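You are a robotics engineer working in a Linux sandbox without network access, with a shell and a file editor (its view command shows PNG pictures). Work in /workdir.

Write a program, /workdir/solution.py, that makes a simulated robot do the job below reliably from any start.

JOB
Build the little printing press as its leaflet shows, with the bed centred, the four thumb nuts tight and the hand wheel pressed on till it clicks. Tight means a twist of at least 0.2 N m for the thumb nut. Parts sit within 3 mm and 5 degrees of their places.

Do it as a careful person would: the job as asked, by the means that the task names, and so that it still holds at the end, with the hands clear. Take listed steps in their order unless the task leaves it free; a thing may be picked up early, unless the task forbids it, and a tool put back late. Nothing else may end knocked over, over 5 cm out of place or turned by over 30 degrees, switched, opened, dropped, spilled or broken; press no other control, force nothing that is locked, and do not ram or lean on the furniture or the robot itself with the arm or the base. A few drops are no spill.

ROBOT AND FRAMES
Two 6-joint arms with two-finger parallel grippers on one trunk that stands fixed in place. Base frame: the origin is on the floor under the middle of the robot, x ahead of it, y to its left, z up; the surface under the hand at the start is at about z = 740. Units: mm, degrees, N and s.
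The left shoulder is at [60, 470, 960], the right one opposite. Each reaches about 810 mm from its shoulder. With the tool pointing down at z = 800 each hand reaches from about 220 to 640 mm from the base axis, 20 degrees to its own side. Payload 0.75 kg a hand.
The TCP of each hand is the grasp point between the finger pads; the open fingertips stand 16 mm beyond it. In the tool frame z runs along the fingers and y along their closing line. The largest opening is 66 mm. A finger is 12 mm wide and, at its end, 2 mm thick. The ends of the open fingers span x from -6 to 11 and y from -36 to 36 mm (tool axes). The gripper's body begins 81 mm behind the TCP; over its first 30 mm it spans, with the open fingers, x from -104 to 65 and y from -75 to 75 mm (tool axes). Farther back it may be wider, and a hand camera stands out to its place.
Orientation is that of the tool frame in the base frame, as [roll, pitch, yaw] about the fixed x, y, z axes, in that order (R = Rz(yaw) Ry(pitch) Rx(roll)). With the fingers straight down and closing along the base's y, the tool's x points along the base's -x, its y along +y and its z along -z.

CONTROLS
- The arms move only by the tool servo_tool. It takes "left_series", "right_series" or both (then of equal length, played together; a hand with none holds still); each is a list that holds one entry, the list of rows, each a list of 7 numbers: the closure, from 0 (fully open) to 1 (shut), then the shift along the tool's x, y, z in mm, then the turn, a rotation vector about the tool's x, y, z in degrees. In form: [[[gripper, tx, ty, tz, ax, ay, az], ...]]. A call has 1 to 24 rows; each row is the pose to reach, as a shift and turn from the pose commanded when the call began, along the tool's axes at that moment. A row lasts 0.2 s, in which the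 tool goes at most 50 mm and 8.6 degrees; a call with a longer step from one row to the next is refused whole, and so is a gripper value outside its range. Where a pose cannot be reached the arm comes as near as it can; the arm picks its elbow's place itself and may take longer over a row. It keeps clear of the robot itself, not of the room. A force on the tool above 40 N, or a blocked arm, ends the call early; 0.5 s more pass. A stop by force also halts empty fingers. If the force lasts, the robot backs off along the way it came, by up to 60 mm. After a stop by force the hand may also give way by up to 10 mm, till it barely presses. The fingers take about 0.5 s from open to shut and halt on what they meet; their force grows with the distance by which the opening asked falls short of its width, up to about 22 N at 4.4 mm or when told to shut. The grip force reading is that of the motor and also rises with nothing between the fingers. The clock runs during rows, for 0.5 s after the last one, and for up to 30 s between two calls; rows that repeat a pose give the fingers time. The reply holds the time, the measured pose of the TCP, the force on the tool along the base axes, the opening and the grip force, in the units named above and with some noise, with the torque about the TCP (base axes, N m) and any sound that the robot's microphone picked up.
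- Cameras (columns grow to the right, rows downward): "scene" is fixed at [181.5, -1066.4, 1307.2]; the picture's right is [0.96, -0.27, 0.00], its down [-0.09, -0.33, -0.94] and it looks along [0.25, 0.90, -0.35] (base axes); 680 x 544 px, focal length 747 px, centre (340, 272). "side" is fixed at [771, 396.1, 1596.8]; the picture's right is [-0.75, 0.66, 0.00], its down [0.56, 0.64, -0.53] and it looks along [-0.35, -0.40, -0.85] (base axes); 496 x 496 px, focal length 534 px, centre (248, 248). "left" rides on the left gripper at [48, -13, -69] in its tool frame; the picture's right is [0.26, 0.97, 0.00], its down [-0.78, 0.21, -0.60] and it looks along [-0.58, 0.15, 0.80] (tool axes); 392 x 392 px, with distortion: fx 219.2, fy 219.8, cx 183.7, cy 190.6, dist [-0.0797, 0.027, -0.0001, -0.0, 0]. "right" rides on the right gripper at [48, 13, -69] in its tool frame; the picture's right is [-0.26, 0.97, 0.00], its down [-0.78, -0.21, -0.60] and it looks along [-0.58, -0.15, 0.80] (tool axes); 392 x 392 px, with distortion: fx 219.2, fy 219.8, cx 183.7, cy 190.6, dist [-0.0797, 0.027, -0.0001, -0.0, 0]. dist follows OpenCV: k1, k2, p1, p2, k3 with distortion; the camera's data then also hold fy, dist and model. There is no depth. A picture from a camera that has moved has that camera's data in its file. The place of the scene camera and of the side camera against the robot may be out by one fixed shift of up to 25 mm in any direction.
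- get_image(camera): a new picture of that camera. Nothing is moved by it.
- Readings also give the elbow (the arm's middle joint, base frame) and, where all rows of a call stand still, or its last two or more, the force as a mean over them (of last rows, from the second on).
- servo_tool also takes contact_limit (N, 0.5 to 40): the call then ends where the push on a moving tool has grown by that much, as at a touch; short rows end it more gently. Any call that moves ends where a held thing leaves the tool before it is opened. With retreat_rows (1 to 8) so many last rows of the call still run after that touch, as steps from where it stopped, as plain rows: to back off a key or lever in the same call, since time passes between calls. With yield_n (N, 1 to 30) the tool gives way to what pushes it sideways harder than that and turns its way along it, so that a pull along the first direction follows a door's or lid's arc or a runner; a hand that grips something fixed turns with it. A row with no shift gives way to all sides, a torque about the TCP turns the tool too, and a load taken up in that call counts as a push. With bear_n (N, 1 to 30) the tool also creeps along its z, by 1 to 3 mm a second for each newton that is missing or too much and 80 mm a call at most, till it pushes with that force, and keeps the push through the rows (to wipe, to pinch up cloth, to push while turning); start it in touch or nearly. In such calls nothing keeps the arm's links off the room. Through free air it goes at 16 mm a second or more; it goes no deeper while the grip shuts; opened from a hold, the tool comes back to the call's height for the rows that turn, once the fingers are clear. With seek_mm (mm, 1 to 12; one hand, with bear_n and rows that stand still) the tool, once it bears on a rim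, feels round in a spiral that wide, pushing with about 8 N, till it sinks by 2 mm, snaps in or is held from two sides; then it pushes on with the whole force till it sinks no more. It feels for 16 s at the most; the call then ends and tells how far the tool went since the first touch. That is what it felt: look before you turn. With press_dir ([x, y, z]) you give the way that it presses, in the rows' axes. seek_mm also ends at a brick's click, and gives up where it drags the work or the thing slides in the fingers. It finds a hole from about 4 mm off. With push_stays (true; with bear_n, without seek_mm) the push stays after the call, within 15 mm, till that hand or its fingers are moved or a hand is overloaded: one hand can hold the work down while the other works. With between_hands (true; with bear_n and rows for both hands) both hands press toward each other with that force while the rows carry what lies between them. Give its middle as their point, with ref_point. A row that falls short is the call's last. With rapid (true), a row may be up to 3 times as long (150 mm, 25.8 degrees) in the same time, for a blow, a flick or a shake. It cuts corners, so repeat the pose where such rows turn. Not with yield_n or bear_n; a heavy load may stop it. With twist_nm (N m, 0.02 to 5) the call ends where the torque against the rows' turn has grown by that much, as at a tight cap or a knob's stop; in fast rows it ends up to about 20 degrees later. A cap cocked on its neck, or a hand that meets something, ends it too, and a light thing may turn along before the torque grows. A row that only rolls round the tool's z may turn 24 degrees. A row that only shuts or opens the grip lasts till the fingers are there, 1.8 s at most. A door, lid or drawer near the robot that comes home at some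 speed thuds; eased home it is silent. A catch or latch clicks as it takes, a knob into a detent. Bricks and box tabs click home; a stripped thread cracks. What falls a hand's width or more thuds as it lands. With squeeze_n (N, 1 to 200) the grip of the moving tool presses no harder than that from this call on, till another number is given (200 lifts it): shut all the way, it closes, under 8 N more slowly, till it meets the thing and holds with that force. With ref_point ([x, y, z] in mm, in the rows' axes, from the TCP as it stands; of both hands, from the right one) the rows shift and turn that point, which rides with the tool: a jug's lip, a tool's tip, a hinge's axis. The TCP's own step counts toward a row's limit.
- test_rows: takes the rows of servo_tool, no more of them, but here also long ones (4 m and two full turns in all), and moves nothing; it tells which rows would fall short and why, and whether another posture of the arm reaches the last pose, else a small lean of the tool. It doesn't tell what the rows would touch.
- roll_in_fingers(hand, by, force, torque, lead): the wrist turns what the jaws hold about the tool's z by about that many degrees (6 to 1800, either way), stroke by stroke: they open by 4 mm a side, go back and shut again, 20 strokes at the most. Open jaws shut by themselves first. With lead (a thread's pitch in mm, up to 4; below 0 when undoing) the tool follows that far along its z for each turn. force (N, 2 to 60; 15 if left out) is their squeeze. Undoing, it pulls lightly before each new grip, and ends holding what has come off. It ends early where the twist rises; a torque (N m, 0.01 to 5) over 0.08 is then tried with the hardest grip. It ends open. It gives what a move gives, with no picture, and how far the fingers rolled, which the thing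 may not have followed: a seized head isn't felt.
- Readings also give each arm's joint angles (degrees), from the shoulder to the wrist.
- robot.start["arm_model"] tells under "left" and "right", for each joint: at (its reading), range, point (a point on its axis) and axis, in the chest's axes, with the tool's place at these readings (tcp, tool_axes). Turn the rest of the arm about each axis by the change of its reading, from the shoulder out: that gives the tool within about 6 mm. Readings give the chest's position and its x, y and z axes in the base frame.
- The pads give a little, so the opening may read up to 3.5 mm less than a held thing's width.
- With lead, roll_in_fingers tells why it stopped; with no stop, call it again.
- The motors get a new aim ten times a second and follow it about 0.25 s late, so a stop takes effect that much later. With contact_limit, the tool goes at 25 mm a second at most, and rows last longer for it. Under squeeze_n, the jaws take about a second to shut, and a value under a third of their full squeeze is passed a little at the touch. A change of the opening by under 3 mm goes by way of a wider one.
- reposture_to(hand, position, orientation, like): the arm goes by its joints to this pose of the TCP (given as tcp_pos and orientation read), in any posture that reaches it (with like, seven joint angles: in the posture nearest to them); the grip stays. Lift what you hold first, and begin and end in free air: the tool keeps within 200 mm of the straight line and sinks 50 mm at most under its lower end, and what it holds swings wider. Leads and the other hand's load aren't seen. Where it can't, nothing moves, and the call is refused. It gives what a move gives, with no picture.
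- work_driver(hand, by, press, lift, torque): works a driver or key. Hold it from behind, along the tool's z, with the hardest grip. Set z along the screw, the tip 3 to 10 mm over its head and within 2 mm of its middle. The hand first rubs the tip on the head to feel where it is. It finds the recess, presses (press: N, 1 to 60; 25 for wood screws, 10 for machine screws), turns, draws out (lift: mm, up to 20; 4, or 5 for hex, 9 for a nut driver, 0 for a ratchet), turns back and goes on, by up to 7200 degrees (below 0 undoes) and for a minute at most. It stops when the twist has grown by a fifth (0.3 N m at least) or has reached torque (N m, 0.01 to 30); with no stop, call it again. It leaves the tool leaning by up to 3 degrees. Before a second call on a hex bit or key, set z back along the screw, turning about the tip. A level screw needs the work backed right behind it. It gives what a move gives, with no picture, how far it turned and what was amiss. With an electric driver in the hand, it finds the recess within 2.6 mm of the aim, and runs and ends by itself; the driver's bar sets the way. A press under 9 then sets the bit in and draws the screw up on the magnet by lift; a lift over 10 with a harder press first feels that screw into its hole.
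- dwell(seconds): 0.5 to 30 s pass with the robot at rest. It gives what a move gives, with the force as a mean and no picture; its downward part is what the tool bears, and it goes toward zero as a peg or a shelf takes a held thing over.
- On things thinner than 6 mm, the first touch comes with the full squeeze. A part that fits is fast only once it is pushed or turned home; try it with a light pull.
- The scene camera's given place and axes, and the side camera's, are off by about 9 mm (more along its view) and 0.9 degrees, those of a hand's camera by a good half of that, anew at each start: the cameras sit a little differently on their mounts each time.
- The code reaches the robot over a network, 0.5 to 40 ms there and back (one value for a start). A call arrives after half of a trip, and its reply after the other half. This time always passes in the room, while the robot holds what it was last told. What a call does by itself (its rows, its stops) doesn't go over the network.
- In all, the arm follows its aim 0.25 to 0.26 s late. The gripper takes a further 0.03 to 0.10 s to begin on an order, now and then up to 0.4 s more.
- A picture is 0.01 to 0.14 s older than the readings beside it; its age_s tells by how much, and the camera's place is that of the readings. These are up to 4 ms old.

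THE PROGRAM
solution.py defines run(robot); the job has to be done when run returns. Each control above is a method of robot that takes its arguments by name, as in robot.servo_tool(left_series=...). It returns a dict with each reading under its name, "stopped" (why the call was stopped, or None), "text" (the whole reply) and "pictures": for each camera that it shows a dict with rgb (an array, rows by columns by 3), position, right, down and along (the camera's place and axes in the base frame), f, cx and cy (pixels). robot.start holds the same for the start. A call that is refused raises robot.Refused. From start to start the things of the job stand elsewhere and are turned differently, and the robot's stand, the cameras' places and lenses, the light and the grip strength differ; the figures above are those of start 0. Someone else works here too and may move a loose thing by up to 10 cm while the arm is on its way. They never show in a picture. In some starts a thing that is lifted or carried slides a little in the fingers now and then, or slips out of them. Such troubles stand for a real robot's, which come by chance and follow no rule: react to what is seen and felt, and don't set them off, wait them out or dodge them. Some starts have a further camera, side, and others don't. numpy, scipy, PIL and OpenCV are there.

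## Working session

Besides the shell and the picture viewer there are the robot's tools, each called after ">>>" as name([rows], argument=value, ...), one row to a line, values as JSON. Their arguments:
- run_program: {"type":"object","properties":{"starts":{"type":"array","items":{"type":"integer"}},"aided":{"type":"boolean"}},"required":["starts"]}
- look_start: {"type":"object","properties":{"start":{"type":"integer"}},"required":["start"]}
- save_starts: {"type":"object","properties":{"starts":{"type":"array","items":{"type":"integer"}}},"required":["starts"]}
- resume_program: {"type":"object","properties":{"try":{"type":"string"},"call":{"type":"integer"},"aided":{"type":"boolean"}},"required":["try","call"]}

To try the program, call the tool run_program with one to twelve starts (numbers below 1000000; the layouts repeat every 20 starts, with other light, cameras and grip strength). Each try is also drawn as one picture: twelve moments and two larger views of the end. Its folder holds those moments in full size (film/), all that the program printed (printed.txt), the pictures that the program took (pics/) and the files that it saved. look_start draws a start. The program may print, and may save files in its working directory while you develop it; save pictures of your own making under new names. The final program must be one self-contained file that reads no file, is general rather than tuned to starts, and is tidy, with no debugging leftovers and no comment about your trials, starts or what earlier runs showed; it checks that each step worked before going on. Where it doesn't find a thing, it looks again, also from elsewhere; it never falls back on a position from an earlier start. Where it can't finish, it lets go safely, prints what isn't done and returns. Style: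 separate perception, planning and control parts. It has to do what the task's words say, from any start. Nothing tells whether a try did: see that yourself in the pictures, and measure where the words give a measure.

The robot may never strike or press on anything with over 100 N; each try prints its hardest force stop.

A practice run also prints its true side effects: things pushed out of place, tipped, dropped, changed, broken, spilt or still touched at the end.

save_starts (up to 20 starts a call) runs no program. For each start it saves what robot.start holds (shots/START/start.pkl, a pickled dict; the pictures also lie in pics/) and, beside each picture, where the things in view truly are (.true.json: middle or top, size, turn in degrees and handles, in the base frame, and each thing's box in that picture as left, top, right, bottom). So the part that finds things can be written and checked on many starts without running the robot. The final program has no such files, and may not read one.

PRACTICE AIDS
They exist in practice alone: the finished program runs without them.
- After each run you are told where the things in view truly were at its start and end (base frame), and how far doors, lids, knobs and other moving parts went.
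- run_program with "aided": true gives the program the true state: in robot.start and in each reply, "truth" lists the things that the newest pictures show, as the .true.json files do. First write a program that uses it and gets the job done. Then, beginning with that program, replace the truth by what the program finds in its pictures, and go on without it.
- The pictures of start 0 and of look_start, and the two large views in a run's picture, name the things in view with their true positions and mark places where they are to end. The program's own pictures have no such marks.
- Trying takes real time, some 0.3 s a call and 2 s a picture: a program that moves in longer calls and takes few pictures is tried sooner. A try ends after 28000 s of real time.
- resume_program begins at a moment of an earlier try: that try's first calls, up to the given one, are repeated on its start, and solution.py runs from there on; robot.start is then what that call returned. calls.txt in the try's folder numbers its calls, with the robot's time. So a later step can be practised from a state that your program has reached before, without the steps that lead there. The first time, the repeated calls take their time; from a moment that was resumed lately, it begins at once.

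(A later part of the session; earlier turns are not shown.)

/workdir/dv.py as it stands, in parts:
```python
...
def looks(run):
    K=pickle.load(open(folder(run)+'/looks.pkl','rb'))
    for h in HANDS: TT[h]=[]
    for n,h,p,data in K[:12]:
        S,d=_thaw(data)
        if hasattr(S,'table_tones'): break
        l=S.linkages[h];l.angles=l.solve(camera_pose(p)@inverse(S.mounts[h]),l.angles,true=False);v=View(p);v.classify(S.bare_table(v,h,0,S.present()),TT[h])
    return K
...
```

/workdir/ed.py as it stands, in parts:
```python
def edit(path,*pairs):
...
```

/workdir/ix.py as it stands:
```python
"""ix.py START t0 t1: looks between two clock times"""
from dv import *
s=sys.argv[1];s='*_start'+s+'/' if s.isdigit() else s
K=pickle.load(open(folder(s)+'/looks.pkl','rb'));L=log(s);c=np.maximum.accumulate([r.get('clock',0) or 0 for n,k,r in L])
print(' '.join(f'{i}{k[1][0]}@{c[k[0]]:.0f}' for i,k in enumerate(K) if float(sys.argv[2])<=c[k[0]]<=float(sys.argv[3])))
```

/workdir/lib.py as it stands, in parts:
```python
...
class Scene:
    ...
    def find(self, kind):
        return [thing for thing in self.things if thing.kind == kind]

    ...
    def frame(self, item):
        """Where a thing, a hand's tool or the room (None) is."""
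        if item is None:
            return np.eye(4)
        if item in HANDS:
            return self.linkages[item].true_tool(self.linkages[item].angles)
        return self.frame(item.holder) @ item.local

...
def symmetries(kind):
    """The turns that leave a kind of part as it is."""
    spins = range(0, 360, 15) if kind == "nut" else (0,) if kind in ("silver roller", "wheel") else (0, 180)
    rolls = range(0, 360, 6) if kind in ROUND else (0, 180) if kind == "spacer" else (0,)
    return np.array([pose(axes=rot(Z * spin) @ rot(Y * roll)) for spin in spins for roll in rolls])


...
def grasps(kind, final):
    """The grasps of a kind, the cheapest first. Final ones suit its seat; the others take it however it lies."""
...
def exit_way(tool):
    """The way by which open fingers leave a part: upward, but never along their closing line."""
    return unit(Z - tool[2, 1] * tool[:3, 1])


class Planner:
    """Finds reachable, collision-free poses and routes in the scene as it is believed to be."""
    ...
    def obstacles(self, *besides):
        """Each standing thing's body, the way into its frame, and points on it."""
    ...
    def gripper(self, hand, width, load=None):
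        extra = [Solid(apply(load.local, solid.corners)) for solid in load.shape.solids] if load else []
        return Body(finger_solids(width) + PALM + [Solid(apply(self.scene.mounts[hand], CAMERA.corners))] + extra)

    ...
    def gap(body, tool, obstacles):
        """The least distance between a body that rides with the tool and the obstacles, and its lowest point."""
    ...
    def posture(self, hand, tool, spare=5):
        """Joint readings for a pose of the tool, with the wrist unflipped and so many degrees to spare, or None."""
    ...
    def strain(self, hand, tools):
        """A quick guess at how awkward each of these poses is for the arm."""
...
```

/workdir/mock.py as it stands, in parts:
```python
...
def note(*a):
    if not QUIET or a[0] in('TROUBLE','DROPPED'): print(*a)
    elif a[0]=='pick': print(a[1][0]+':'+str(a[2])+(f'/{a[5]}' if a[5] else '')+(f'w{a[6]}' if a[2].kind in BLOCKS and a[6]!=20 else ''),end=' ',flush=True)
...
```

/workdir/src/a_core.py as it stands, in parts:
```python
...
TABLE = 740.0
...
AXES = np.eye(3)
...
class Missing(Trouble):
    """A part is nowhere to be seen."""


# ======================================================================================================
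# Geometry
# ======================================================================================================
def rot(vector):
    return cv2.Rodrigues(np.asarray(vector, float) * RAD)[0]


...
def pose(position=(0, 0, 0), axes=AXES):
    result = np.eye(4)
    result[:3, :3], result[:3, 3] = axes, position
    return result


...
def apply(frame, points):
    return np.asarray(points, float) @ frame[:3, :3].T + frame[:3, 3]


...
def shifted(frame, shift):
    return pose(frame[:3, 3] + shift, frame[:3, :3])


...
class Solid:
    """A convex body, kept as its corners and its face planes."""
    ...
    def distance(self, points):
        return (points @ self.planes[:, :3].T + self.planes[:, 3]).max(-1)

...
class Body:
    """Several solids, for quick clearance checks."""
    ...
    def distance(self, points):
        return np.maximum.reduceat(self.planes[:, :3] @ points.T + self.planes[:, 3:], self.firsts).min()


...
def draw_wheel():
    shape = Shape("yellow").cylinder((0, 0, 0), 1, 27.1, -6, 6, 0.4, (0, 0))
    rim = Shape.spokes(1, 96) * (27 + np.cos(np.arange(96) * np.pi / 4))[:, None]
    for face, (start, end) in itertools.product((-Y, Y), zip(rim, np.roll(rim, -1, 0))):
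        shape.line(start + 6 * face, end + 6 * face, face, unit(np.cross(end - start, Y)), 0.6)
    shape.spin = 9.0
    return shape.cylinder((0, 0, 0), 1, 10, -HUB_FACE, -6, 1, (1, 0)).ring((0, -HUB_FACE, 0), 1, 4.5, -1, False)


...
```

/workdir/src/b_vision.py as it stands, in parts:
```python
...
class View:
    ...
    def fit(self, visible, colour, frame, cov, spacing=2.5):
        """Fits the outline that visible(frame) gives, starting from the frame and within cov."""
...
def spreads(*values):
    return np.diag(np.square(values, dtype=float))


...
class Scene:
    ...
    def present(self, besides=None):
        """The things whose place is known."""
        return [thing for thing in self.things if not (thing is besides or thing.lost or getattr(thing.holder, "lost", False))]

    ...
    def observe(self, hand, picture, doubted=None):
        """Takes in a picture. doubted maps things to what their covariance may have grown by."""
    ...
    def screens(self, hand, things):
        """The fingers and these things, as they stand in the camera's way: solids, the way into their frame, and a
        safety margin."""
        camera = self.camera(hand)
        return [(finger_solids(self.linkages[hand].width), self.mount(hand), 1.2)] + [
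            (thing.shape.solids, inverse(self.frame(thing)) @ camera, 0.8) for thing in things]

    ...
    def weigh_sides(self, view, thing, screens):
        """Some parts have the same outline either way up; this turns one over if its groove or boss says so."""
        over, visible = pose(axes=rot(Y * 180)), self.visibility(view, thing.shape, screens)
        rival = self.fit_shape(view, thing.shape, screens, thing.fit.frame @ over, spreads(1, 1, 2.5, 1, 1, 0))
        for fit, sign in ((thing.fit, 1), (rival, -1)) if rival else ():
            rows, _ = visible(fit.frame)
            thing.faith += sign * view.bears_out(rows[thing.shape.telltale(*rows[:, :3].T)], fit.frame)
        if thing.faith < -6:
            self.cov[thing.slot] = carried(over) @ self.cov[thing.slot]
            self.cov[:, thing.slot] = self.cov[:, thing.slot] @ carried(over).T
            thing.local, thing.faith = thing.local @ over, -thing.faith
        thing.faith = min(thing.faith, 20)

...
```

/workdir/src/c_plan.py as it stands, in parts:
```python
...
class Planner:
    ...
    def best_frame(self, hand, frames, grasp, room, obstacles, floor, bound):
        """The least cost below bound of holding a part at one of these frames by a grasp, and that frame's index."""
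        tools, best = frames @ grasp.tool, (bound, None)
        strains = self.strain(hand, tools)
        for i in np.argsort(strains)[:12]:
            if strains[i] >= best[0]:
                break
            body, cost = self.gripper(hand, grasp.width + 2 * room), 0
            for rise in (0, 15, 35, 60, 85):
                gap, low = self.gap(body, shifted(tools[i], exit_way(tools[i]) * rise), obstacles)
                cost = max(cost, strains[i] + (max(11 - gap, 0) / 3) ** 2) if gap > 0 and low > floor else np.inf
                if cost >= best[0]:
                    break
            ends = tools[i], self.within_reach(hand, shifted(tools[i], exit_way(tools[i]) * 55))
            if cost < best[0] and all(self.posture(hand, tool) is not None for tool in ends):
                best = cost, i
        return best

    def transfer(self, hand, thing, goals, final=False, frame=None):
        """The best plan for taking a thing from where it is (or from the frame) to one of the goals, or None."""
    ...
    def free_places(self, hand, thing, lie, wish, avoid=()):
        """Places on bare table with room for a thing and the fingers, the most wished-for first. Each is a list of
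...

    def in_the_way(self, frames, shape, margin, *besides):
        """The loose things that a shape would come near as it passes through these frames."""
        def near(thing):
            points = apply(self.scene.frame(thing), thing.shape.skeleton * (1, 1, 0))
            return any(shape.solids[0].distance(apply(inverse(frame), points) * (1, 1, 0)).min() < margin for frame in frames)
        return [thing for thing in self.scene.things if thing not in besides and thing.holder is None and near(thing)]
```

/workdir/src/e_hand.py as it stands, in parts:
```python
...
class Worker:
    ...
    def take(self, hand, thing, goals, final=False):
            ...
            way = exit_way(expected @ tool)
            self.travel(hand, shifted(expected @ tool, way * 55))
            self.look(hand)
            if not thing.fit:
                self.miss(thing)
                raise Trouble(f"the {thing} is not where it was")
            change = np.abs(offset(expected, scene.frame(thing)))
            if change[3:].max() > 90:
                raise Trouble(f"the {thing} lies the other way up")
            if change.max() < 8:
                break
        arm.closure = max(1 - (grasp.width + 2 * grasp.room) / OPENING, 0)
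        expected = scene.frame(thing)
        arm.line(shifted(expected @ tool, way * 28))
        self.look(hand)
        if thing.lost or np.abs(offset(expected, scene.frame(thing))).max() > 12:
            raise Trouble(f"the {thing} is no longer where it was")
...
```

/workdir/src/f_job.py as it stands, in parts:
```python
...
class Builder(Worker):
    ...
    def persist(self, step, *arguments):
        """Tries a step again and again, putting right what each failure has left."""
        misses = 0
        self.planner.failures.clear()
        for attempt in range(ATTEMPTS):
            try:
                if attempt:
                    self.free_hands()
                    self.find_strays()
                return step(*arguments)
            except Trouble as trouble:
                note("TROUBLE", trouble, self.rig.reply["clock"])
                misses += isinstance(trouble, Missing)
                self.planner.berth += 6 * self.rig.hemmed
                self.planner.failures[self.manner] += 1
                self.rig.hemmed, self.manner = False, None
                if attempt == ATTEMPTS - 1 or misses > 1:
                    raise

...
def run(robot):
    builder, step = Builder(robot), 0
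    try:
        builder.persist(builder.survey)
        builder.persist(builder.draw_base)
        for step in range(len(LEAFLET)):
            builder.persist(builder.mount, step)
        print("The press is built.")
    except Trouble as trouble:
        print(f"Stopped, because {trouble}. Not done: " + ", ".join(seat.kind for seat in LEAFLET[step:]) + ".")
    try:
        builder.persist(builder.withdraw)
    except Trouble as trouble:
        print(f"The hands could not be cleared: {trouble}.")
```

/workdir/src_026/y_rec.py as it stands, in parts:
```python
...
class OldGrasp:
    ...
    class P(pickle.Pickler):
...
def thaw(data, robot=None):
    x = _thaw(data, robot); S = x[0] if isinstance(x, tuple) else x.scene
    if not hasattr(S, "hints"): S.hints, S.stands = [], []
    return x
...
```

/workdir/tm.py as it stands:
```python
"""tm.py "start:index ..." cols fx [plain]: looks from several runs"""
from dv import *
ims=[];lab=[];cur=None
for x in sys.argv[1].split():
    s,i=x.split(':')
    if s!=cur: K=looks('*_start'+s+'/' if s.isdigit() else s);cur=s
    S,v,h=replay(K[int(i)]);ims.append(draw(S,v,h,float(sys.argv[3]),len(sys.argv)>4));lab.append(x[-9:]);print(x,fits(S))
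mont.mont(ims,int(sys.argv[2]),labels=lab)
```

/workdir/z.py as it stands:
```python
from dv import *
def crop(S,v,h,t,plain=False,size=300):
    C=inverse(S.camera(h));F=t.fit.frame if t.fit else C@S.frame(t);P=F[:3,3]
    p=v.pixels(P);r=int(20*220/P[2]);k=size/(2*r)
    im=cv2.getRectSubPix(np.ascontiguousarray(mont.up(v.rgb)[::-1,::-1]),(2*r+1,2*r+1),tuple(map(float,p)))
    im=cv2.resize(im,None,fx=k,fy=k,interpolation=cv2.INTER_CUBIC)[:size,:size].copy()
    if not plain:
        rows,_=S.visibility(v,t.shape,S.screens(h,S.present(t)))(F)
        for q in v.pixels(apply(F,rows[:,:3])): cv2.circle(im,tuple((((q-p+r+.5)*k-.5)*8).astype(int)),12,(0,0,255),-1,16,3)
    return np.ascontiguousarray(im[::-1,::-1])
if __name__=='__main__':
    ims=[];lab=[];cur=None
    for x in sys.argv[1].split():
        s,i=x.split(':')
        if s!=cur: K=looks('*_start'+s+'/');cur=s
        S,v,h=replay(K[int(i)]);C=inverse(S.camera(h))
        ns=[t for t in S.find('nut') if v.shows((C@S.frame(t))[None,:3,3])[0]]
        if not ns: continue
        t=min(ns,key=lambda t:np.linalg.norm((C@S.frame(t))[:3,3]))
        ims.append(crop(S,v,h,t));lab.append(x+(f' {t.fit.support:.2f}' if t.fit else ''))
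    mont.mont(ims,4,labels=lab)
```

View /workdir/v/a.png

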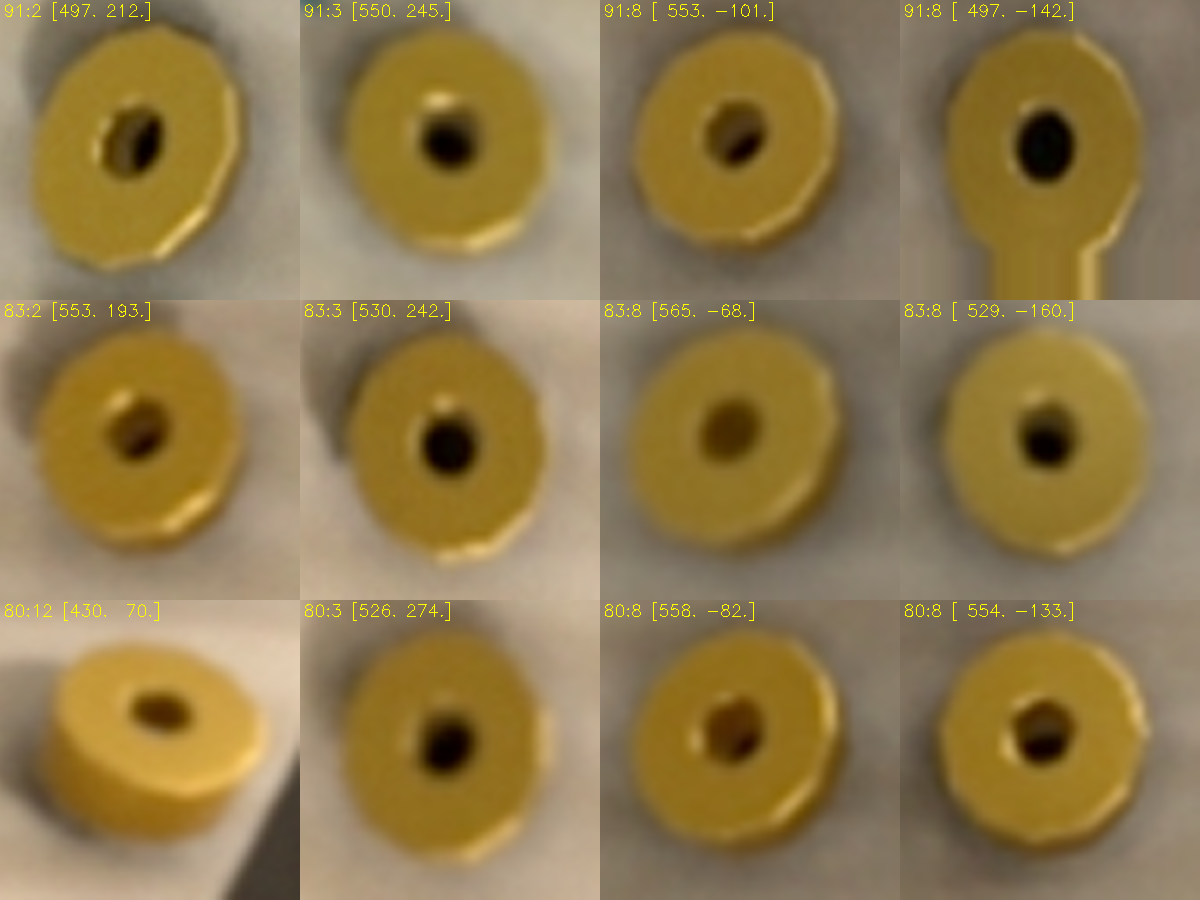

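```bash
cd /workdir && grep -n "nut\|TROUBLE\|DROPPED" runs/026_start91/notes.txt | head -24 | cut -c1-150; cat > z4.py <<'E'
from z import *
K=looks('026_start91');last=None
for i in range(12,152):
    S,_=thaw(K[i][3]);cur=[(tuple((S.frame(t)[:2,3]/10).round().astype(int)),t.lost) for t in S.find('nut') if t.holder is None]
    if cur!=last: print(i,[(int(a)*10,int(b)*10,bool(l)) for (a,b),l in cur])
    last=cur
E
python3 z4.py | tail -22
```

```text
3:TROUBLE a part slipped out of the fingers 71.0
4:DROPPED spacer [288.5 220.8 802.5]
91:pick left nut [499.6 213.8 747.3] tilt 0 26 25.9 497.2
92:TROUBLE a part slipped out of the fingers 501.6
93:DROPPED nut [277.6 233.7 783.8]
94:pick left nut [552.  247.7 747.2] tilt 0 26 25.6 516.0
99:TROUBLE let go on purpose 556.2
100:DROPPED bed [498.9 150.2 884.2]
110:TROUBLE let go on purpose 613.0
111:DROPPED silver roller [585.1 -89.5 825. ]
130:TROUBLE let go on purpose 897.0
131:DROPPED clamp [389.4 -90.  890.3]
142:pick left nut [260.3 234.7 747.2] tilt 0 26 25.5 958.9
143:ARMED nut {'in': 'sweep', 'share': 0.8986616391033536}
144:TROUBLE let go on purpose 963.9
145:DROPPED nut [360.2  66.  891.7]
146:pick left nut [290.2 155.  752.8] tilt 48 26 25.6 999.2
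147:pick left nut [354.6 248.2 746.1] tilt 0 26 25.3 1023.6
148:peck nut [-0.2  0.4] [-0.3  0.2 19.2 -0.1 -0.1 -0. ]
151:seated nut [-0.8 -0.2 -1.1  0.5  0.1  0. ] [92.  73.2 85.8] 1037.2
153:DROPPED nut [361.8  67.1 850.5]
154:TROUBLE the fingers did not close on the nut 1068.7
156:DROPPED nut [378.3  41.  849.8]
157:TROUBLE the fingers did not close on the nut 1152.6
12 [(500, 210, False), (550, 250, False), (550, -100, False), (500, -140, False)]
84 [(550, 250, False), (550, -100, False), (500, -140, False)]
85 [(280, 230, True), (550, 250, False), (550, -100, False), (500, -140, False)]
86 [(290, 150, False), (550, 250, False), (550, -100, False), (500, -140, False)]
88 [(290, 150, False), (550, -100, False), (500, -140, False)]
89 [(290, 160, False), (550, -100, False), (500, -140, False)]
90 [(290, 160, False), (260, 230, False), (550, -100, False), (500, -140, False)]
107 [(290, 160, False), (260, 230, False), (550, -100, True), (500, -140, False)]
119 [(290, 160, False), (260, 230, False), (550, -100, True), (490, -140, False)]
120 [(290, 160, False), (260, 230, False), (510, -90, False), (490, -140, False)]
122 [(290, 160, False), (260, 240, False), (510, -90, False), (490, -140, False)]
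135 [(290, 160, False), (260, 230, False), (510, -90, False), (500, -140, False)]
136 [(290, 160, False), (260, 230, False), (510, -90, False), (490, -140, False)]
138 [(290, 160, False), (260, 230, False), (510, -90, False), (500, -140, False)]
145 [(290, 160, False), (510, -90, False), (500, -140, False)]
146 [(290, 160, False), (360, 70, True), (510, -90, False), (500, -140, False)]
150 [(360, 160, False), (290, 160, False), (510, -90, False), (500, -140, False)]
```

```bash
cd /workdir && sed -n '/11 nut/,$p' runs/026_start96/notes.txt | cut -c1-150 | head -70; echo; sed -n '/11 nut/,$p' runs/026_start101/notes.txt | cut -c1-150 | head -24; python3 ix.py 96 1300 2400;  python3 ix.py 101 1000 1500
```

```text
== 11 nut call 606 clock 885.6 real 1692
pick right wheel [ 561.6 -229.1  773. ] tilt 6 54 53.1 900.2
ARMED wheel {'in': 'sweep', 'share': 0.9453890752993537}
TROUBLE let go on purpose 905.1
DROPPED wheel [ 302.6 -120.8  908.7]
TROUBLE the fingers do not get down about the wheel 924.0
TROUBLE the fingers do not get down about the wheel 931.5
TROUBLE the wheel is not where it was 937.0
pick right wheel [ 244.3 -106.2  768.4] tilt 12 54 53.5 963.2
peck wheel [0. 0.] [ 0.6 -0.5 17.5 -0.2  0.4  0.6]
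   slide 12.5 None [-0.9 -0.1 12.4 -0.1  0.1 -0. ] [-7.7, -11.7, 0.4]
   slide 7.9 -0.1 [-0.7 -0.   8.1 -0.2  0.1 -0. ] [-7.3, -11.1, 0.6]
   slide 4 0.1 [-0.5  0.5  6.5 -0.1 -0.5 -0.2] [-9.3, -17.2, 2.2]
   press 3 [-0.4  0.5  6.3  0.5 -0.3 -0.5] [-4.5, -13.0, -0.8] None
   press 5 [-0.6  0.7  6.2  1.5  0.1 -1.3] [-9.1, -22.2, -5.2] None
   press 7 [-0.6  0.5  5.9  3.   0.6 -2.6] [-4.8, -20.4, -3.7] None
   press 8.5 [-0.7 -0.5  3.1  4.8  1.9 -4.2] [-3.7, -18.9, -4.3] None
   press 10 [-0.7 -6.2 -3.5  6.5  3.7 -6.2] [-4.5, -19.4, -4.5] None
   press 12 [ -2.5 -17.6 -16.    8.6   6.6  -9.1] [-8.5, -26.4, -5.6] None
   pressed [ -2.4 -17.1 -13.6   7.7   0.3  -9.5] False
seated wheel [ 0.  0. -3.  0. -0. -0.] None 996.1
seated wheel [ 0.  0. -3.  0. -0. -0.] None 998.9
seated wheel [ 0.  0. -3.  0. -0. -0.] None 1003.9
seated wheel [ 0.  0. -3.  0. -0. -0.] None 1011.1
TROUBLE the wheel does not sit at its place 1011.1
TROUBLE the wheel is not where it was 1021.2
pick right wheel [291.9 -80.1 766.4] tilt 20 54 55.0 1044.4
peck wheel [0. 0.] [-0.1  0.  17.5 -0.2  0.3  0.3]
   slide 12.5 None [ 1.  -0.  14.2  0.1 -0.1  0.1] [-7.6, -15.4, 0.4]
   slide 9.7 1.7 [ 1.3 -1.7  9.4 -0.2 -0.1  0.1] [-8.3, -16.0, 0.9]
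   slide 4 1.4 [ 2.7 -0.7  9.5  0.1 -1.3 -0.1] [-12.0, -23.4, 1.8]
   slide 5.0 1.4 [ 0.7 -0.2  9.4  0.2 -1.2 -0.3] [-10.8, -23.0, 3.4]
   slide 4.9 1.4 [ 1.5 -1.6  9.3 -0.  -1.2 -0.1] [-11.9, -23.3, 3.8]
   slide 4.8 1.4 [ 0.7  0.6  9.3  0.4 -1.4 -0.2] [-12.5, -23.6, 3.2]
   slide 4.8 1.4 [-0.  -0.6  9.1  0.1 -1.2 -0.1] [-11.5, -24.7, 2.8]
   slide 4.6 1.4 [ 0.5 -0.5  9.3  0.1 -1.2 -0.2] [-12.5, -23.3, 4.7]
   slide 4.8 1.4 [ 1.6 -1.5  9.4  0.1 -1.6 -0.4] [-10.9, -23.2, 3.6]
peck wheel [0. 0.] [ 0.   0.2 17.9 -0.2  0.1  0.5]
   slide 12.5 None [-0.7 -0.9 13.3  0.  -0.2 -0.1] [-8.0, -15.7, 0.8]
   slide 8.8 0.8 [-1.4 -1.8  9.2 -0.  -0.4 -0.1] [-7.9, -16.7, 0.8]
   slide 4 1.2 [-1.5 -1.7  8.9  0.4 -1.6 -0.3] [-12.5, -25.1, 3.7]
   slide 4.4 1.2 [ 0.  -0.4  9.   0.2 -1.4 -0.3] [-12.0, -24.2, 4.0]
   slide 4.5 1.2 [-0.7 -0.1  8.8  0.5 -1.3  0. ] [-12.0, -24.4, 5.4]
   slide 4.3 1.2 [ 0.  -0.2  8.7  0.2 -1.7 -0.3] [-13.6, -24.6, 4.2]
   slide 4.2 1.2 [-1.4  1.1  8.7 -0.  -1.2 -0.1] [-11.4, -24.7, 3.2]
   slide 4.2 1.2 [ 0.3 -1.7  8.8  0.3 -1.6 -0.4] [-14.1, -25.4, 3.6]
   slide 4.3 1.2 [ 0.2 -0.1  8.7  0.3 -1.3 -0.1] [-11.5, -22.6, 4.2]
peck wheel [1.3 0. ] [ 1.1  0.6 16.9 -0.   0.3  0.5]
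   slide 12.5 None [ 1.8 -0.5 12.7 -0.1 -0.   0.1] [-7.8, -15.8, 1.0]
   slide 8.2 0.2 [ 2.8 -0.1  9.2  0.  -0.2 -0. ] [-8.2, -16.8, 0.7]
   slide 4 1.2 [ 3.4 -0.   8.6  0.1 -1.2 -0.1] [-11.6, -24.1, 3.2]
   slide 4.1 1.2 [-0.  -1.1  8.7  0.2 -1.3 -0.2] [-12.0, -24.3, 1.7]
   slide 4.2 1.2 [ 1.1 -0.2  8.9 -0.1 -0.9 -0.1] [-11.0, -23.1, 1.3]
   slide 4.4 1.2 [ 0.4 -0.6  8.8  0.2 -1.1 -0.3] [-12.0, -23.8, 2.3]
   slide 4.3 1.2 [-0.7 -0.1  8.6 -0.  -0.9 -0. ] [-11.1, -22.9, 3.6]
   slide 4.1 1.2 [-0.2 -1.2  8.8  0.5 -1.1 -0.2] [-12.0, -24.6, 2.7]
   slide 4.3 1.2 [ 1.1 -0.3  8.6  0.2 -1.   0. ] [-12.0, -24.6, 3.2]
peck wheel [0.4 1.2] [ 0.9  1.2 17.1  0.   0.4  0.2]
   slide 12.5 None [ 2.1  0.  12.7 -0.1 -0.2 -0.3] [-7.8, -15.0, 0.6]
   slide 8.2 0.2 [ 3.3  0.1  8.9  0.  -0.2 -0.2] [-8.6, -17.5, 1.3]
   slide 4 0.9 [ 4.5  0.2  8.6  0.2 -1.1 -0.2] [-11.6, -23.3, 2.6]
   slide 4.1 0.9 [ 0.  -1.   8.8  0.2 -1.5 -0.1] [-11.5, -24.6, 3.1]
   slide 4.3 0.9 [ 3.4 -0.7  8.8 -0.1 -1.7 -0.4] [-12.6, -23.6, 3.7]
   slide 4.3 0.9 [ 1.4  0.4  8.6  0.1 -1.5 -0.1] [-11.6, -23.3, 2.7]
   slide 4.1 0.9 [ 1.2 -0.5  8.6  0.2 -1.7 -0.5] [-9.9, -21.6, 2.3]
   slide 4.1 0.9 [ 0.9 -1.   8.8  0.1 -1.4 -0.3] [-11.3, -23.9, 2.2]
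   slide 4.3 0.9 [ 2.4 -1.6  8.6  0.3 -1.3 -0. ] [-11.5, -24.1, 2.8]
peck wheel [-1.1  0.8] [-0.7  0.8 17.7 -0.   0.4  0.2]
   slide 12.5 None [-0.3  0.9 12.   0.1 -0.   0.3] [-8.6, -16.4, 0.4]
   slide 7.5 -0.5 [ 0.1  1.2  8.9  0.1 -0.3  0.2] [-9.0, -17.7, 0.7]

== 11 nut call 650 clock 1035.7 real 1908
pick right wheel [ 552.  -234.7  773.1] tilt 0 54 54.7 1049.7
ARMED wheel {'in': 'sweep', 'share': 0.9810877379278233}
TROUBLE let go on purpose 1054.6
DROPPED wheel [ 304.4 -121.3  907.3]
pick right nut [ 334.7 -288.8  746.7] tilt 0 26 25.5 1084.1
pick right nut [ 304.5 -259.3  746.8] tilt 0 26 25.3 1114.7
pick right nut [ 304.  -259.6  746.8] tilt 0 26 25.3 1141.8
pick right nut [ 303.9 -261.7  746.8] tilt 0 26 25.3 1170.1
pick right nut [ 304.6 -259.5  746.8] tilt 0 26 25.4 1197.0
pick right nut [ 304.6 -259.2  746.8] tilt 0 26 25.6 1224.4
TROUBLE no hand gets a grasp on the wheel 1233.7
pick right nut [ 304.7 -260.   746.9] tilt 0 26 25.3 1257.4
pick right nut [ 305.8 -258.5  746.8] tilt 0 26 25.4 1291.5
pick right nut [ 304.8 -258.9  746.8] tilt 0 26 25.2 1328.4
pick right nut [ 305.3 -259.4  746.7] tilt 0 26 25.2 1362.0
pick right nut [ 305.1 -258.7  746.8] tilt 0 26 25.5 1396.3
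pick right nut [ 304.4 -259.4  746.9] tilt 0 26 25.2 1428.2
TROUBLE no hand gets a grasp on the wheel 1438.0
pick right nut [ 304.4 -258.8  746.8] tilt 10 26 25.4 1460.4
pick right nut [ 304.4 -260.   746.7] tilt 10 26 25.4 1490.3
pick right nut [ 304.2 -257.8  746.7] tilt 10 26 25.2 1521.7
pick right nut [ 305.7 -258.   746.7] tilt 10 26 24.8 1554.2
pick right nut [ 306.1 -258.4  746.7] tilt 10 26 25.0 1585.1
188r@1303 189l@1310 190l@1328 191l@1345 192l@1360 193r@1380 194r@1383 195l@1390 196r@1404 197l@1411 198l@1425 199r@1442 200r@1446 201r@1450 202r@1453 203l@1461 204r@1467 205l@1472 206r@1478 207l@1484 208r@1490 209l@1497 210l@1501 211l@1505 212l@1509 213l@1511 214r@1518 215r@1527 216r@1538 217l@1551 218l@1567 219l@1573 220r@1593 221r@1603 222l@1611 223r@1617 224l@1624 225r@1642 226r@1645 227l@1657 228l@1672 229l@1683 230l@1701 231r@1718 232l@1730 233l@1743 234l@1757 235l@1773 236l@1792 237r@1813 238r@1817 239r@1822 240r@1825 241l@1832 242r@1839 243l@1844 244r@1850 245l@1857 246r@1862 247l@1869 248l@1873 249l@1878 250l@1882 251l@1884 252r@1894 253r@1899 254r@1903 255r@1910 256l@1917 257r@1927 258r@1929 259r@1934 260r@1942 261r@1945 262r@1952 263r@1958
155l@1008 156l@1025 157l@1036 158r@1044 159r@1046 160r@1051 161r@1061 162r@1078 163r@1079 164r@1086 165r@1087 166r@1093 167r@1109 168r@1111 169r@1116 170r@1118 171r@1125 172r@1137 173r@1139 174r@1143 175r@1145 176r@1151 177r@1164 178r@1165 179r@1172 180r@1173 181r@1180 182r@1192 183r@1194 184r@1198 185r@1200 186r@1206 187r@1218 188r@1220 189r@1226 190r@1228 191r@1234 192r@1252 193r@1254 194r@1259 195r@1261 196r@1268 197r@1286 198r@1288 199r@1293 200r@1295 201r@1302 202r@1322 203r@1324 204r@1330 205r@1332 206r@1338 207r@1357 208r@1358 209r@1363 210r@1365 211r@1372 212r@1391 213r@1393 214r@1398 215r@1400 216r@1406 217r@1422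 218r@1424 219r@1430 220r@1431 221r@1438 222r@1455 223r@1457 224r@1462 225r@1464 226r@1470 227r@1486 228r@1487 229r@1492 230r@1494
```

```bash
cd /workdir && python3 ix.py 96 890 1060; python3 - <<'E'
from dv import *
K=looks('026_start101');S,_=thaw(K[162][3]);t=S.find('wheel')[0];print(S.frame(t).round(2),S.frame(S.find('base')[0])[:3,3])
E
```

```text
136r@894 137r@895 138r@902 139r@911 140r@920 141r@922 142r@928 143r@930 144r@937 145r@948 146r@958 147r@960 148r@965 149r@974 150r@977 151r@992 152r@996 153r@999 154r@999 155r@1004 156r@1004 157r@1011 158r@1011 159r@1019 160r@1021 161r@1026 162r@1037 163r@1039 164r@1046 165r@1055 166r@1058
[[  1.   -0.1   0.  311.4]
 [ -0.   -0.3  -1.  -86.3]
 [  0.1   0.9  -0.3 754.8]
 [  0.    0.    0.    1. ]] [325.9  14.4 740.4]
```

```bash
cd /workdir && python3 tm.py "96:139 96:140 96:141 96:143 96:145 96:147 96:148 96:150 96:151 96:152 96:164 101:161" 4 1.0
```

```text
96:139 base:0.97/0.85 clamp*:1.00/0.83 nut*:0.90/0.55 rest*:0.87/0.48 bed*:1.00/0.29 saddle*:1.00/0.67 spacer*:1.00/0.81 clamp*:0.93/0.82 silver*:0.83/0.33 wheel:0.84/0.66
96:140 saddle*:0.95/0.70 spacer*:1.00/0.57 silver*:0.64/0.33 wheel:0.80/0.72
96:141 base:0.83/0.77 saddle*:0.94/0.75 silver*:0.71/0.26 wheel:0.83/0.71
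96:143 base:0.79/0.77 saddle*:1.00/0.74 wheel:0.88/0.72
96:145 base:0.97/0.78 clamp*:1.00/0.84 nut*:1.00/0.64 spacer*:0.95/0.43 bed*:0.93/0.47 saddle*:0.96/0.57 spacer*:1.00/0.60 clamp*:1.00/0.85 silver*:0.80/0.30 wheel:0.91/0.66 rest*:0.96/0.43
96:147 base:0.87/0.77 saddle*:1.00/0.73 silver*:0.70/0.27 wheel:0.85/0.71
96:148 base:0.94/0.80 saddle*:1.00/0.73 silver*:0.62/0.22 wheel*:0.90/0.68
96:150 base:0.94/0.86 spacer*:1.00/0.52 rest*:0.93/0.57 bed*:0.97/0.56 saddle*:1.00/0.69 spacer*:1.00/0.84 clamp*:1.00/0.84 silver*:0.83/0.33 wheel*:0.87/0.66
96:151 wheel*:0.84/0.74
96:152 nut:0.82/0.56
96:164 wheel*:0.92/0.63
101:161 base:0.82/0.66 nut*:0.92/0.51 clamp*:1.00/0.84 rest*:0.73/0.31 wheel:0.89/0.73 spacer*:1.00/0.82 saddle*:0.82/0.59 silver*:0.70/0.20 clamp*:0.96/0.81
```

View /workdir/v/a.png

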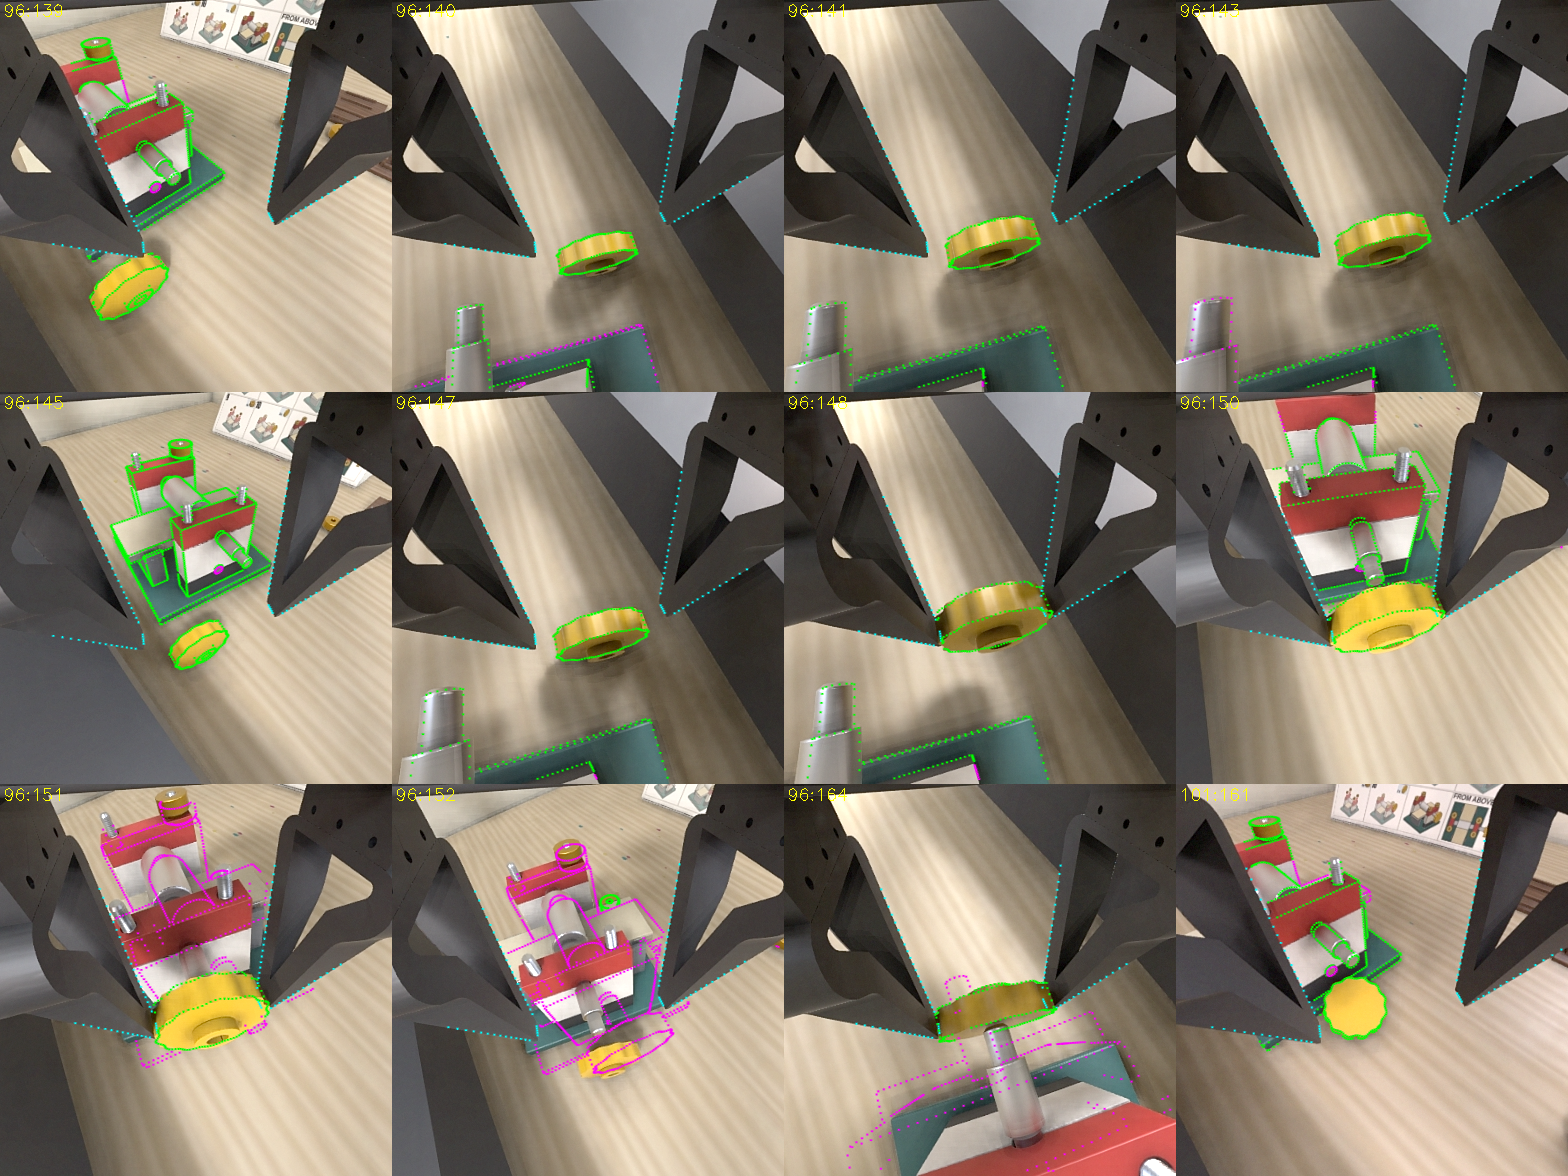

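```bash
cd /workdir && cat > e_.py <<'E'
from ed import edit
edit('src/a_core.py',
("    shape.spin = 9.0\n","    shape.spin, shape.telltale = 9.0, lambda x, y, z: y < -6.1\n"))
edit('src/b_vision.py',
("over, visible = pose(axes=rot(Y * 180)), self","over, visible = pose(axes=rot(X * 180)), self"),
("this turns one over if its groove or boss says so","this turns one over if its groove, boss or hub says so"),
("Some parts have the same outline either way up;","Some parts have one outline either way round;"),
("thing.fit.frame @ over, spreads(1, 1, 2.5, 1, 1, 0))","thing.fit.frame @ over, spreads(1, 1, 2, 1, 1, 0))"))
E
python3 e_.py && ./mk.sh t1.py && cat > z4.py <<'E'
from dv import *
def test(run,kind,idx,flip=False):
    K=looks(run);out=[]
    for i in idx:
        n,h,p,data=K[i];S,d=thaw(data)
        for t in S.find(kind):
            if t.lost or isinstance(t.holder,Thing): continue
            t.faith=None
        v=S.observe(h,p,d)
        for t in S.find(kind):
            if t.fit and not isinstance(t.holder,Thing) and np.linalg.norm(t.fit.frame[:3,3])<200 and t.fit.share>0.5:
                t.faith=0;L=t.local;S.weigh_sides(v,t,S.screens(h,S.present(t)));out.append(f"{i}{'h' if t.holder else ''}:{t.faith*(1 if t.local is L else -1):.0f}")
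    print(run,kind,' '.join(out),flush=True)
test('026_start96','wheel',list(range(136,151))+list(range(159,168)))
for s in (93,94,95,98,101):
    K=looks(f'026_start{s}');n=len(K);test(f'026_start{s}','wheel',range(n-26,n) if s!=101 else range(158,164))
E
timeout 550 python3 z4.py
```

```text
026_start96 wheel 136:11 137:15 138h:20 139:4 140:-14 141:-17 142:-14 143:-20 146:-10 147:-20 148h:-20 149h:-20 150h:-20 162:15 163:16 164h:20 165h:20 166h:-15 167h:20
026_start93 wheel 169:1 170:6 171:14 172:4 173:8 174h:20 175h:20 176h:20 177h:20
026_start94 wheel 154:-0 155:4 156h:20 157:12 158:20 159:20 160h:20 161h:20 162h:20 163h:20 164h:20 165h:20 166h:20 167h:20 168h:20
026_start95 wheel 154:2 155:14 156h:20 158:20 159:20 160h:20 161h:20 162h:20 163h:20
026_start98 wheel 187:2 188:13 189h:20 190:12 191:14 192:20 193h:20 194h:20 195h:20 196h:20
026_start101 wheel 158:-5 159:7 160h:20
```

```bash
cd /workdir && cat > z5.py <<'E'
from dv import *
K=looks('026_start101');S,_=thaw(K[167][3]);t=S.find('wheel')[0];P=Planner(S);F=S.frame(t)
ob=P.obstacles(t);turns=symmetries('wheel')
for h in ('right','left'):
  for g in grasps('wheel',False):
    if g.room==3: continue
    tools=F@turns@g.tool;st=P.strain(h,tools);o=np.argsort(st)
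    if not np.isfinite(st[o[0]]): continue
    res=[]
    for i in o:
        if not np.isfinite(st[i]): break
        body=P.gripper(h,g.width+2*g.room);gs=[P.gap(body,shifted(tools[i],exit_way(tools[i])*r),ob) for r in (0,15,35,60,85)]
        res.append((min(x[0] for x in gs),gs[0][1],st[i],P.posture(h,tools[i]) is not None,np.degrees(np.arccos(-tools[i][2,2])),len(res)))
    print(h,g.manner,g.cost,len(res),np.array(max(res)))
E
timeout 550 python3 z5.py
```

```text
right ('wheel', False, 0, 1) 1.0 2 [-24.  707.7   3.6   0.   59.9   0. ]
right ('wheel', False, 0, -1) 1.25 6 [-13.4 738.1   3.6   0.   57.2   2. ]
right ('wheel', False, 0, 1) 1.5 9 [-20.  720.9   2.3   1.   54.6   2. ]
right ('wheel', False, 0, -2) 2.0 24 [ -8.5 734.7   3.8   1.   58.6  11. ]
right ('wheel', False, 0, 2) 2.0 22 [ -7.8 716.6   2.6   0.   56.8   9. ]
right ('wheel', False, 0, 2) 2.5 40 [ -1.7 710.6   3.    1.   59.2  32. ]
right ('wheel', False, 0, -2) 2.625 43 [  2.7 733.5   2.6   1.   59.9   9. ]
right ('wheel', False, 0, 3) 3.0 60 [  9.6 712.2   4.6   0.   58.9  56. ]
right ('wheel', False, 0, 3) 3.5 60 [  9.4 731.7   4.5   0.   50.9  56. ]
left ('wheel', False, 0, 1) 1.0 12 [-24.  707.7   5.    0.   59.9  10. ]
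left ('wheel', False, 0, -1) 1.25 15 [-13.4 737.3   1.2   0.   57.2   4. ]
left ('wheel', False, 0, 1) 1.5 17 [-20.  720.9   4.8   0.   54.6  13. ]
left ('wheel', False, 0, -2) 2.0 21 [-10.5 742.8   1.4   1.   48.5  10. ]
left ('wheel', False, 0, 2) 2.0 21 [-12.  736.8   4.6   1.   48.5  16. ]
left ('wheel', False, 0, 2) 2.5 21 [ -9.4 742.8   4.4   1.   42.6  13. ]
left ('wheel', False, 0, -2) 2.625 21 [ -9.4 741.8   1.7   1.   44.2  14. ]
left ('wheel', False, 0, 3) 3.0 20 [-11.2 742.8   4.1   1.   37.   10. ]
left ('wheel', False, 0, 3) 3.5 18 [ -9.4 742.8   4.5   1.   31.8  12. ]
```

```bash
cd /workdir && sed -i 's/    print(h,g.manner,g.cost,len(res),np.array(max(res)))/    ok=[r for r in res if r[1]>741.5 and r[0]>-4]\n    if ok: print(h,g.manner,g.cost,len(res),np.array(ok))/' z5.py && timeout 550 python3 z5.py; cat runs/026_start101/printed.txt | tail -5 | cut -c1-600
```

```text
right ('wheel', False, 0, 3) 3.5 60 [[ -2.3 742.5   2.7   1.   44.2  32. ]
 [ -0.  742.9   2.8   1.   45.4  34. ]
 [  2.4 742.3   2.9   1.   46.5  36. ]
 [ -0.7 741.8   4.    0.   46.7  51. ]]
    if r.get("clock", 0) > CAP: raise RuntimeError("time cap")
                                ^^^^^^^^^^^^^^^^^^^^^^^^^^^^^^
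RuntimeError: time cap

clock 2299.8 real 3983
```

```bash
cd /workdir && cat > e_.py <<'E'
from ed import edit
edit('src/c_plan.py',
("for i in np.argsort(strains)[:12]:","for i in np.argsort(strains)[:60 if self.failures else 12]:"),
(("    def in_the_way(",None),'''    def in_the_way(self, frames, shape, margin, *besides):
        """The loose things that a shape would come near as it passes through these frames, as seen from above."""
        outlines = (apply(frame, shape.solids[0].corners)[:, :2] for frame in frames)
        shadows = Body([Solid([(x, y, z) for x, y in outline for z in (0, 2 * TABLE)]) for outline in outlines])
        return [thing for thing in self.scene.things if thing not in besides and thing.holder is None
                and shadows.distance(apply(self.scene.frame(thing), thing.shape.skeleton)) < margin]
'''))
edit('src/a_core.py',
('''    """A part is nowhere to be seen."""
''','''    """A part is nowhere to be seen."""


SETBACKS = (Trouble, ValueError, IndexError, cv2.error)     # a reckoning that breaks down counts as a failed try too
'''))
edit('src/f_job.py',
("""            except Trouble as trouble:
                note("TROUBLE", trouble, self.rig.reply["clock"])
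""","""            except SETBACKS as trouble:
                note("TROUBLE", trouble, self.rig.reply["clock"], "" if isinstance(trouble, Trouble) else __import__("traceback").format_exc())
"""),
("""        print("The press is built.")
    except Trouble as trouble:""","""        print("The press is built.")
    except SETBACKS as trouble:"""),
("""        builder.persist(builder.withdraw)
    except Trouble as trouble:""","""        builder.persist(builder.withdraw)
    except SETBACKS as trouble:"""))
edit('src/e_hand.py',('lies the other way up','lies the other way round'))
E
python3 e_.py && ./mk.sh t1.py && grep -n "failures" src/*.py | cut -c1-170 && cat > z5.py <<'E'
from dv import *
K=looks('026_start101');S,_=thaw(K[167][3]);t=S.find('wheel')[0];P=Planner(S);F=S.frame(t)
print(P.in_the_way([F],t.shape,50,S.find('base')[0],t))
P.failures[None]+=1
for frames in P.free_places('right',t,AXES,(350,-220)):
    t0=time.time();p=P.transfer('right',t,frames);print(p and (p.cost,p.grasp.manner,p.grasp.room),time.time()-t0)
E
timeout 500 python3 z5.py; (OMP_NUM_THREADS=1 timeout 500 python3 mock.py "[0,5,11]" > v/m0.txt 2>&1 & OMP_NUM_THREADS=1 timeout 500 python3 mock.py "[2,14,17]" > v/m1.txt 2>&1; wait); cat v/m0.txt v/m1.txt; grep -A1 -E "===== (0|5|11|2|14|17) " v/mock_old.txt
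```

```text
src/c_plan.py:69:        self.failures = collections.Counter()       # how often each grasp has been tried in vain in this step
src/c_plan.py:129:        for i in np.argsort(strains)[:60 if self.failures else 12]:
src/c_plan.py:147:        best = Plan(40 + 6 * self.failures.total(), None, None, None)
src/c_plan.py:153:            grasp = grasp._replace(cost=grasp.cost + 3 * max(self.failures[grasp.manner] - 1, 0))
src/f_job.py:307:        self.planner.failures.clear()
src/f_job.py:318:                self.planner.failures[self.manner] += 1
src/y_rec.py:26:Worker.manner, Planner.failures = None, collections.Counter()
[]
(np.float64(16.368999479124703), ('wheel', False, 0, 3), 6) 2.4440996646881104
(np.float64(16.118931506479253), ('wheel', False, 0, 3), 6) 2.6802408695220947
(np.float64(16.253987964299558), ('wheel', False, 0, 3), 6) 3.9887349605560303
===== 0 []
l:saddle r:saddle l:nut r:nut/20 l:saddle/8 r:saddle r:black roller/18 l:rest r:rest l:spacer r:spacer l:clamp l:nut l:bed r:silver roller/34 l:clamp r:clamp l:nut l:nut r:nut r:nut/16 r:nut r:wheel clock 1189 cpu 53
===== 5 []
l:saddle r:saddle l:saddle r:saddle r:black roller/24 l:rest r:rest l:spacer r:spacer l:bed r:silver roller/34 l:clamp r:clamp l:nut l:nut r:nut r:nut/16 r:nut r:wheel clock 1071 cpu 43
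===== 11 []
l:spacer r:saddle l:saddle r:saddle r:black roller/18 l:rest r:rest l:spacer r:spacer l:nut l:nut l:bed r:silver roller/34 l:clamp r:clamp/8 l:nut l:nut r:nut r:nut/16 r:nut r:wheel clock 1127 cpu 55
===== 2 []
l:spacer r:saddle/16 r:clamp r:nut/20 l:saddle r:saddle r:black roller/24 l:rest r:rest l:spacer r:spacer l:nut/8 l:nut l:bed r:silver roller/34 l:clamp r:clamp l:nut l:nut r:nut r:nut/16 r:nut r:wheel clock 1181 cpu 46
===== 14 []
r:spacer l:saddle/8 r:saddle l:saddle/8 r:saddle r:black roller/24 l:rest r:rest l:spacer r:spacer l:nut/8 l:nut l:bed r:silver roller/34 l:clamp r:clamp l:nut l:nut r:nut r:nut/16 r:nut r:wheel clock 1154 cpu 44
===== 17 []
r:saddle/8 l:saddle r:saddle r:black roller/18 l:rest r:rest l:spacer r:spacer l:clamp l:bed r:silver roller/34 l:clamp r:clamp l:nut l:nut/32 l:nut r:nut/8 r:nut r:nut/16 r:nut r:wheel clock 1128 cpu 62
===== 0 []
l:saddle r:saddle l:nut r:nut/20 l:saddle/8 r:saddle r:black roller/18 l:rest r:rest l:spacer r:spacer l:clamp l:nut l:bed r:silver roller/34 l:clamp r:clamp l:nut l:nut r:nut r:nut/16 r:nut r:wheel clock 1189 cpu 50
--
===== 2 []
l:spacer r:saddle/16 r:clamp r:nut/20 l:saddle r:saddle r:black roller/24 l:rest r:rest l:spacer r:spacer l:nut/8 l:nut l:bed r:silver roller/34 l:clamp r:clamp l:nut l:nut r:nut r:nut/16 r:nut r:wheel clock 1181 cpu 50
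--
===== 5 []
l:saddle r:saddle l:saddle r:saddle r:black roller/24 l:rest r:rest l:spacer r:spacer l:bed r:silver roller/34 l:clamp r:clamp l:nut l:nut r:nut r:nut/16 r:nut r:wheel clock 1071 cpu 38
--
===== 11 []
l:spacer r:saddle l:saddle r:saddle r:black roller/18 l:rest r:rest l:spacer r:spacer l:nut l:nut l:bed r:silver roller/34 l:clamp r:clamp/8 l:nut l:nut r:nut r:nut/16 r:nut r:wheel clock 1127 cpu 49
--
===== 14 []
r:spacer l:saddle/8 r:saddle l:saddle/8 r:saddle r:black roller/24 l:rest r:rest l:spacer r:spacer l:nut/8 l:nut l:bed r:silver roller/34 l:clamp r:clamp l:nut l:nut r:nut r:nut/16 r:nut r:wheel clock 1154 cpu 42
--
===== 17 []
r:saddle/8 l:saddle r:saddle r:black roller/18 l:rest r:rest l:spacer r:spacer l:clamp l:bed r:silver roller/34 l:clamp r:clamp l:nut l:nut/32 l:nut r:nut/8 r:nut r:nut/16 r:nut r:wheel clock 1127 cpu 51
```

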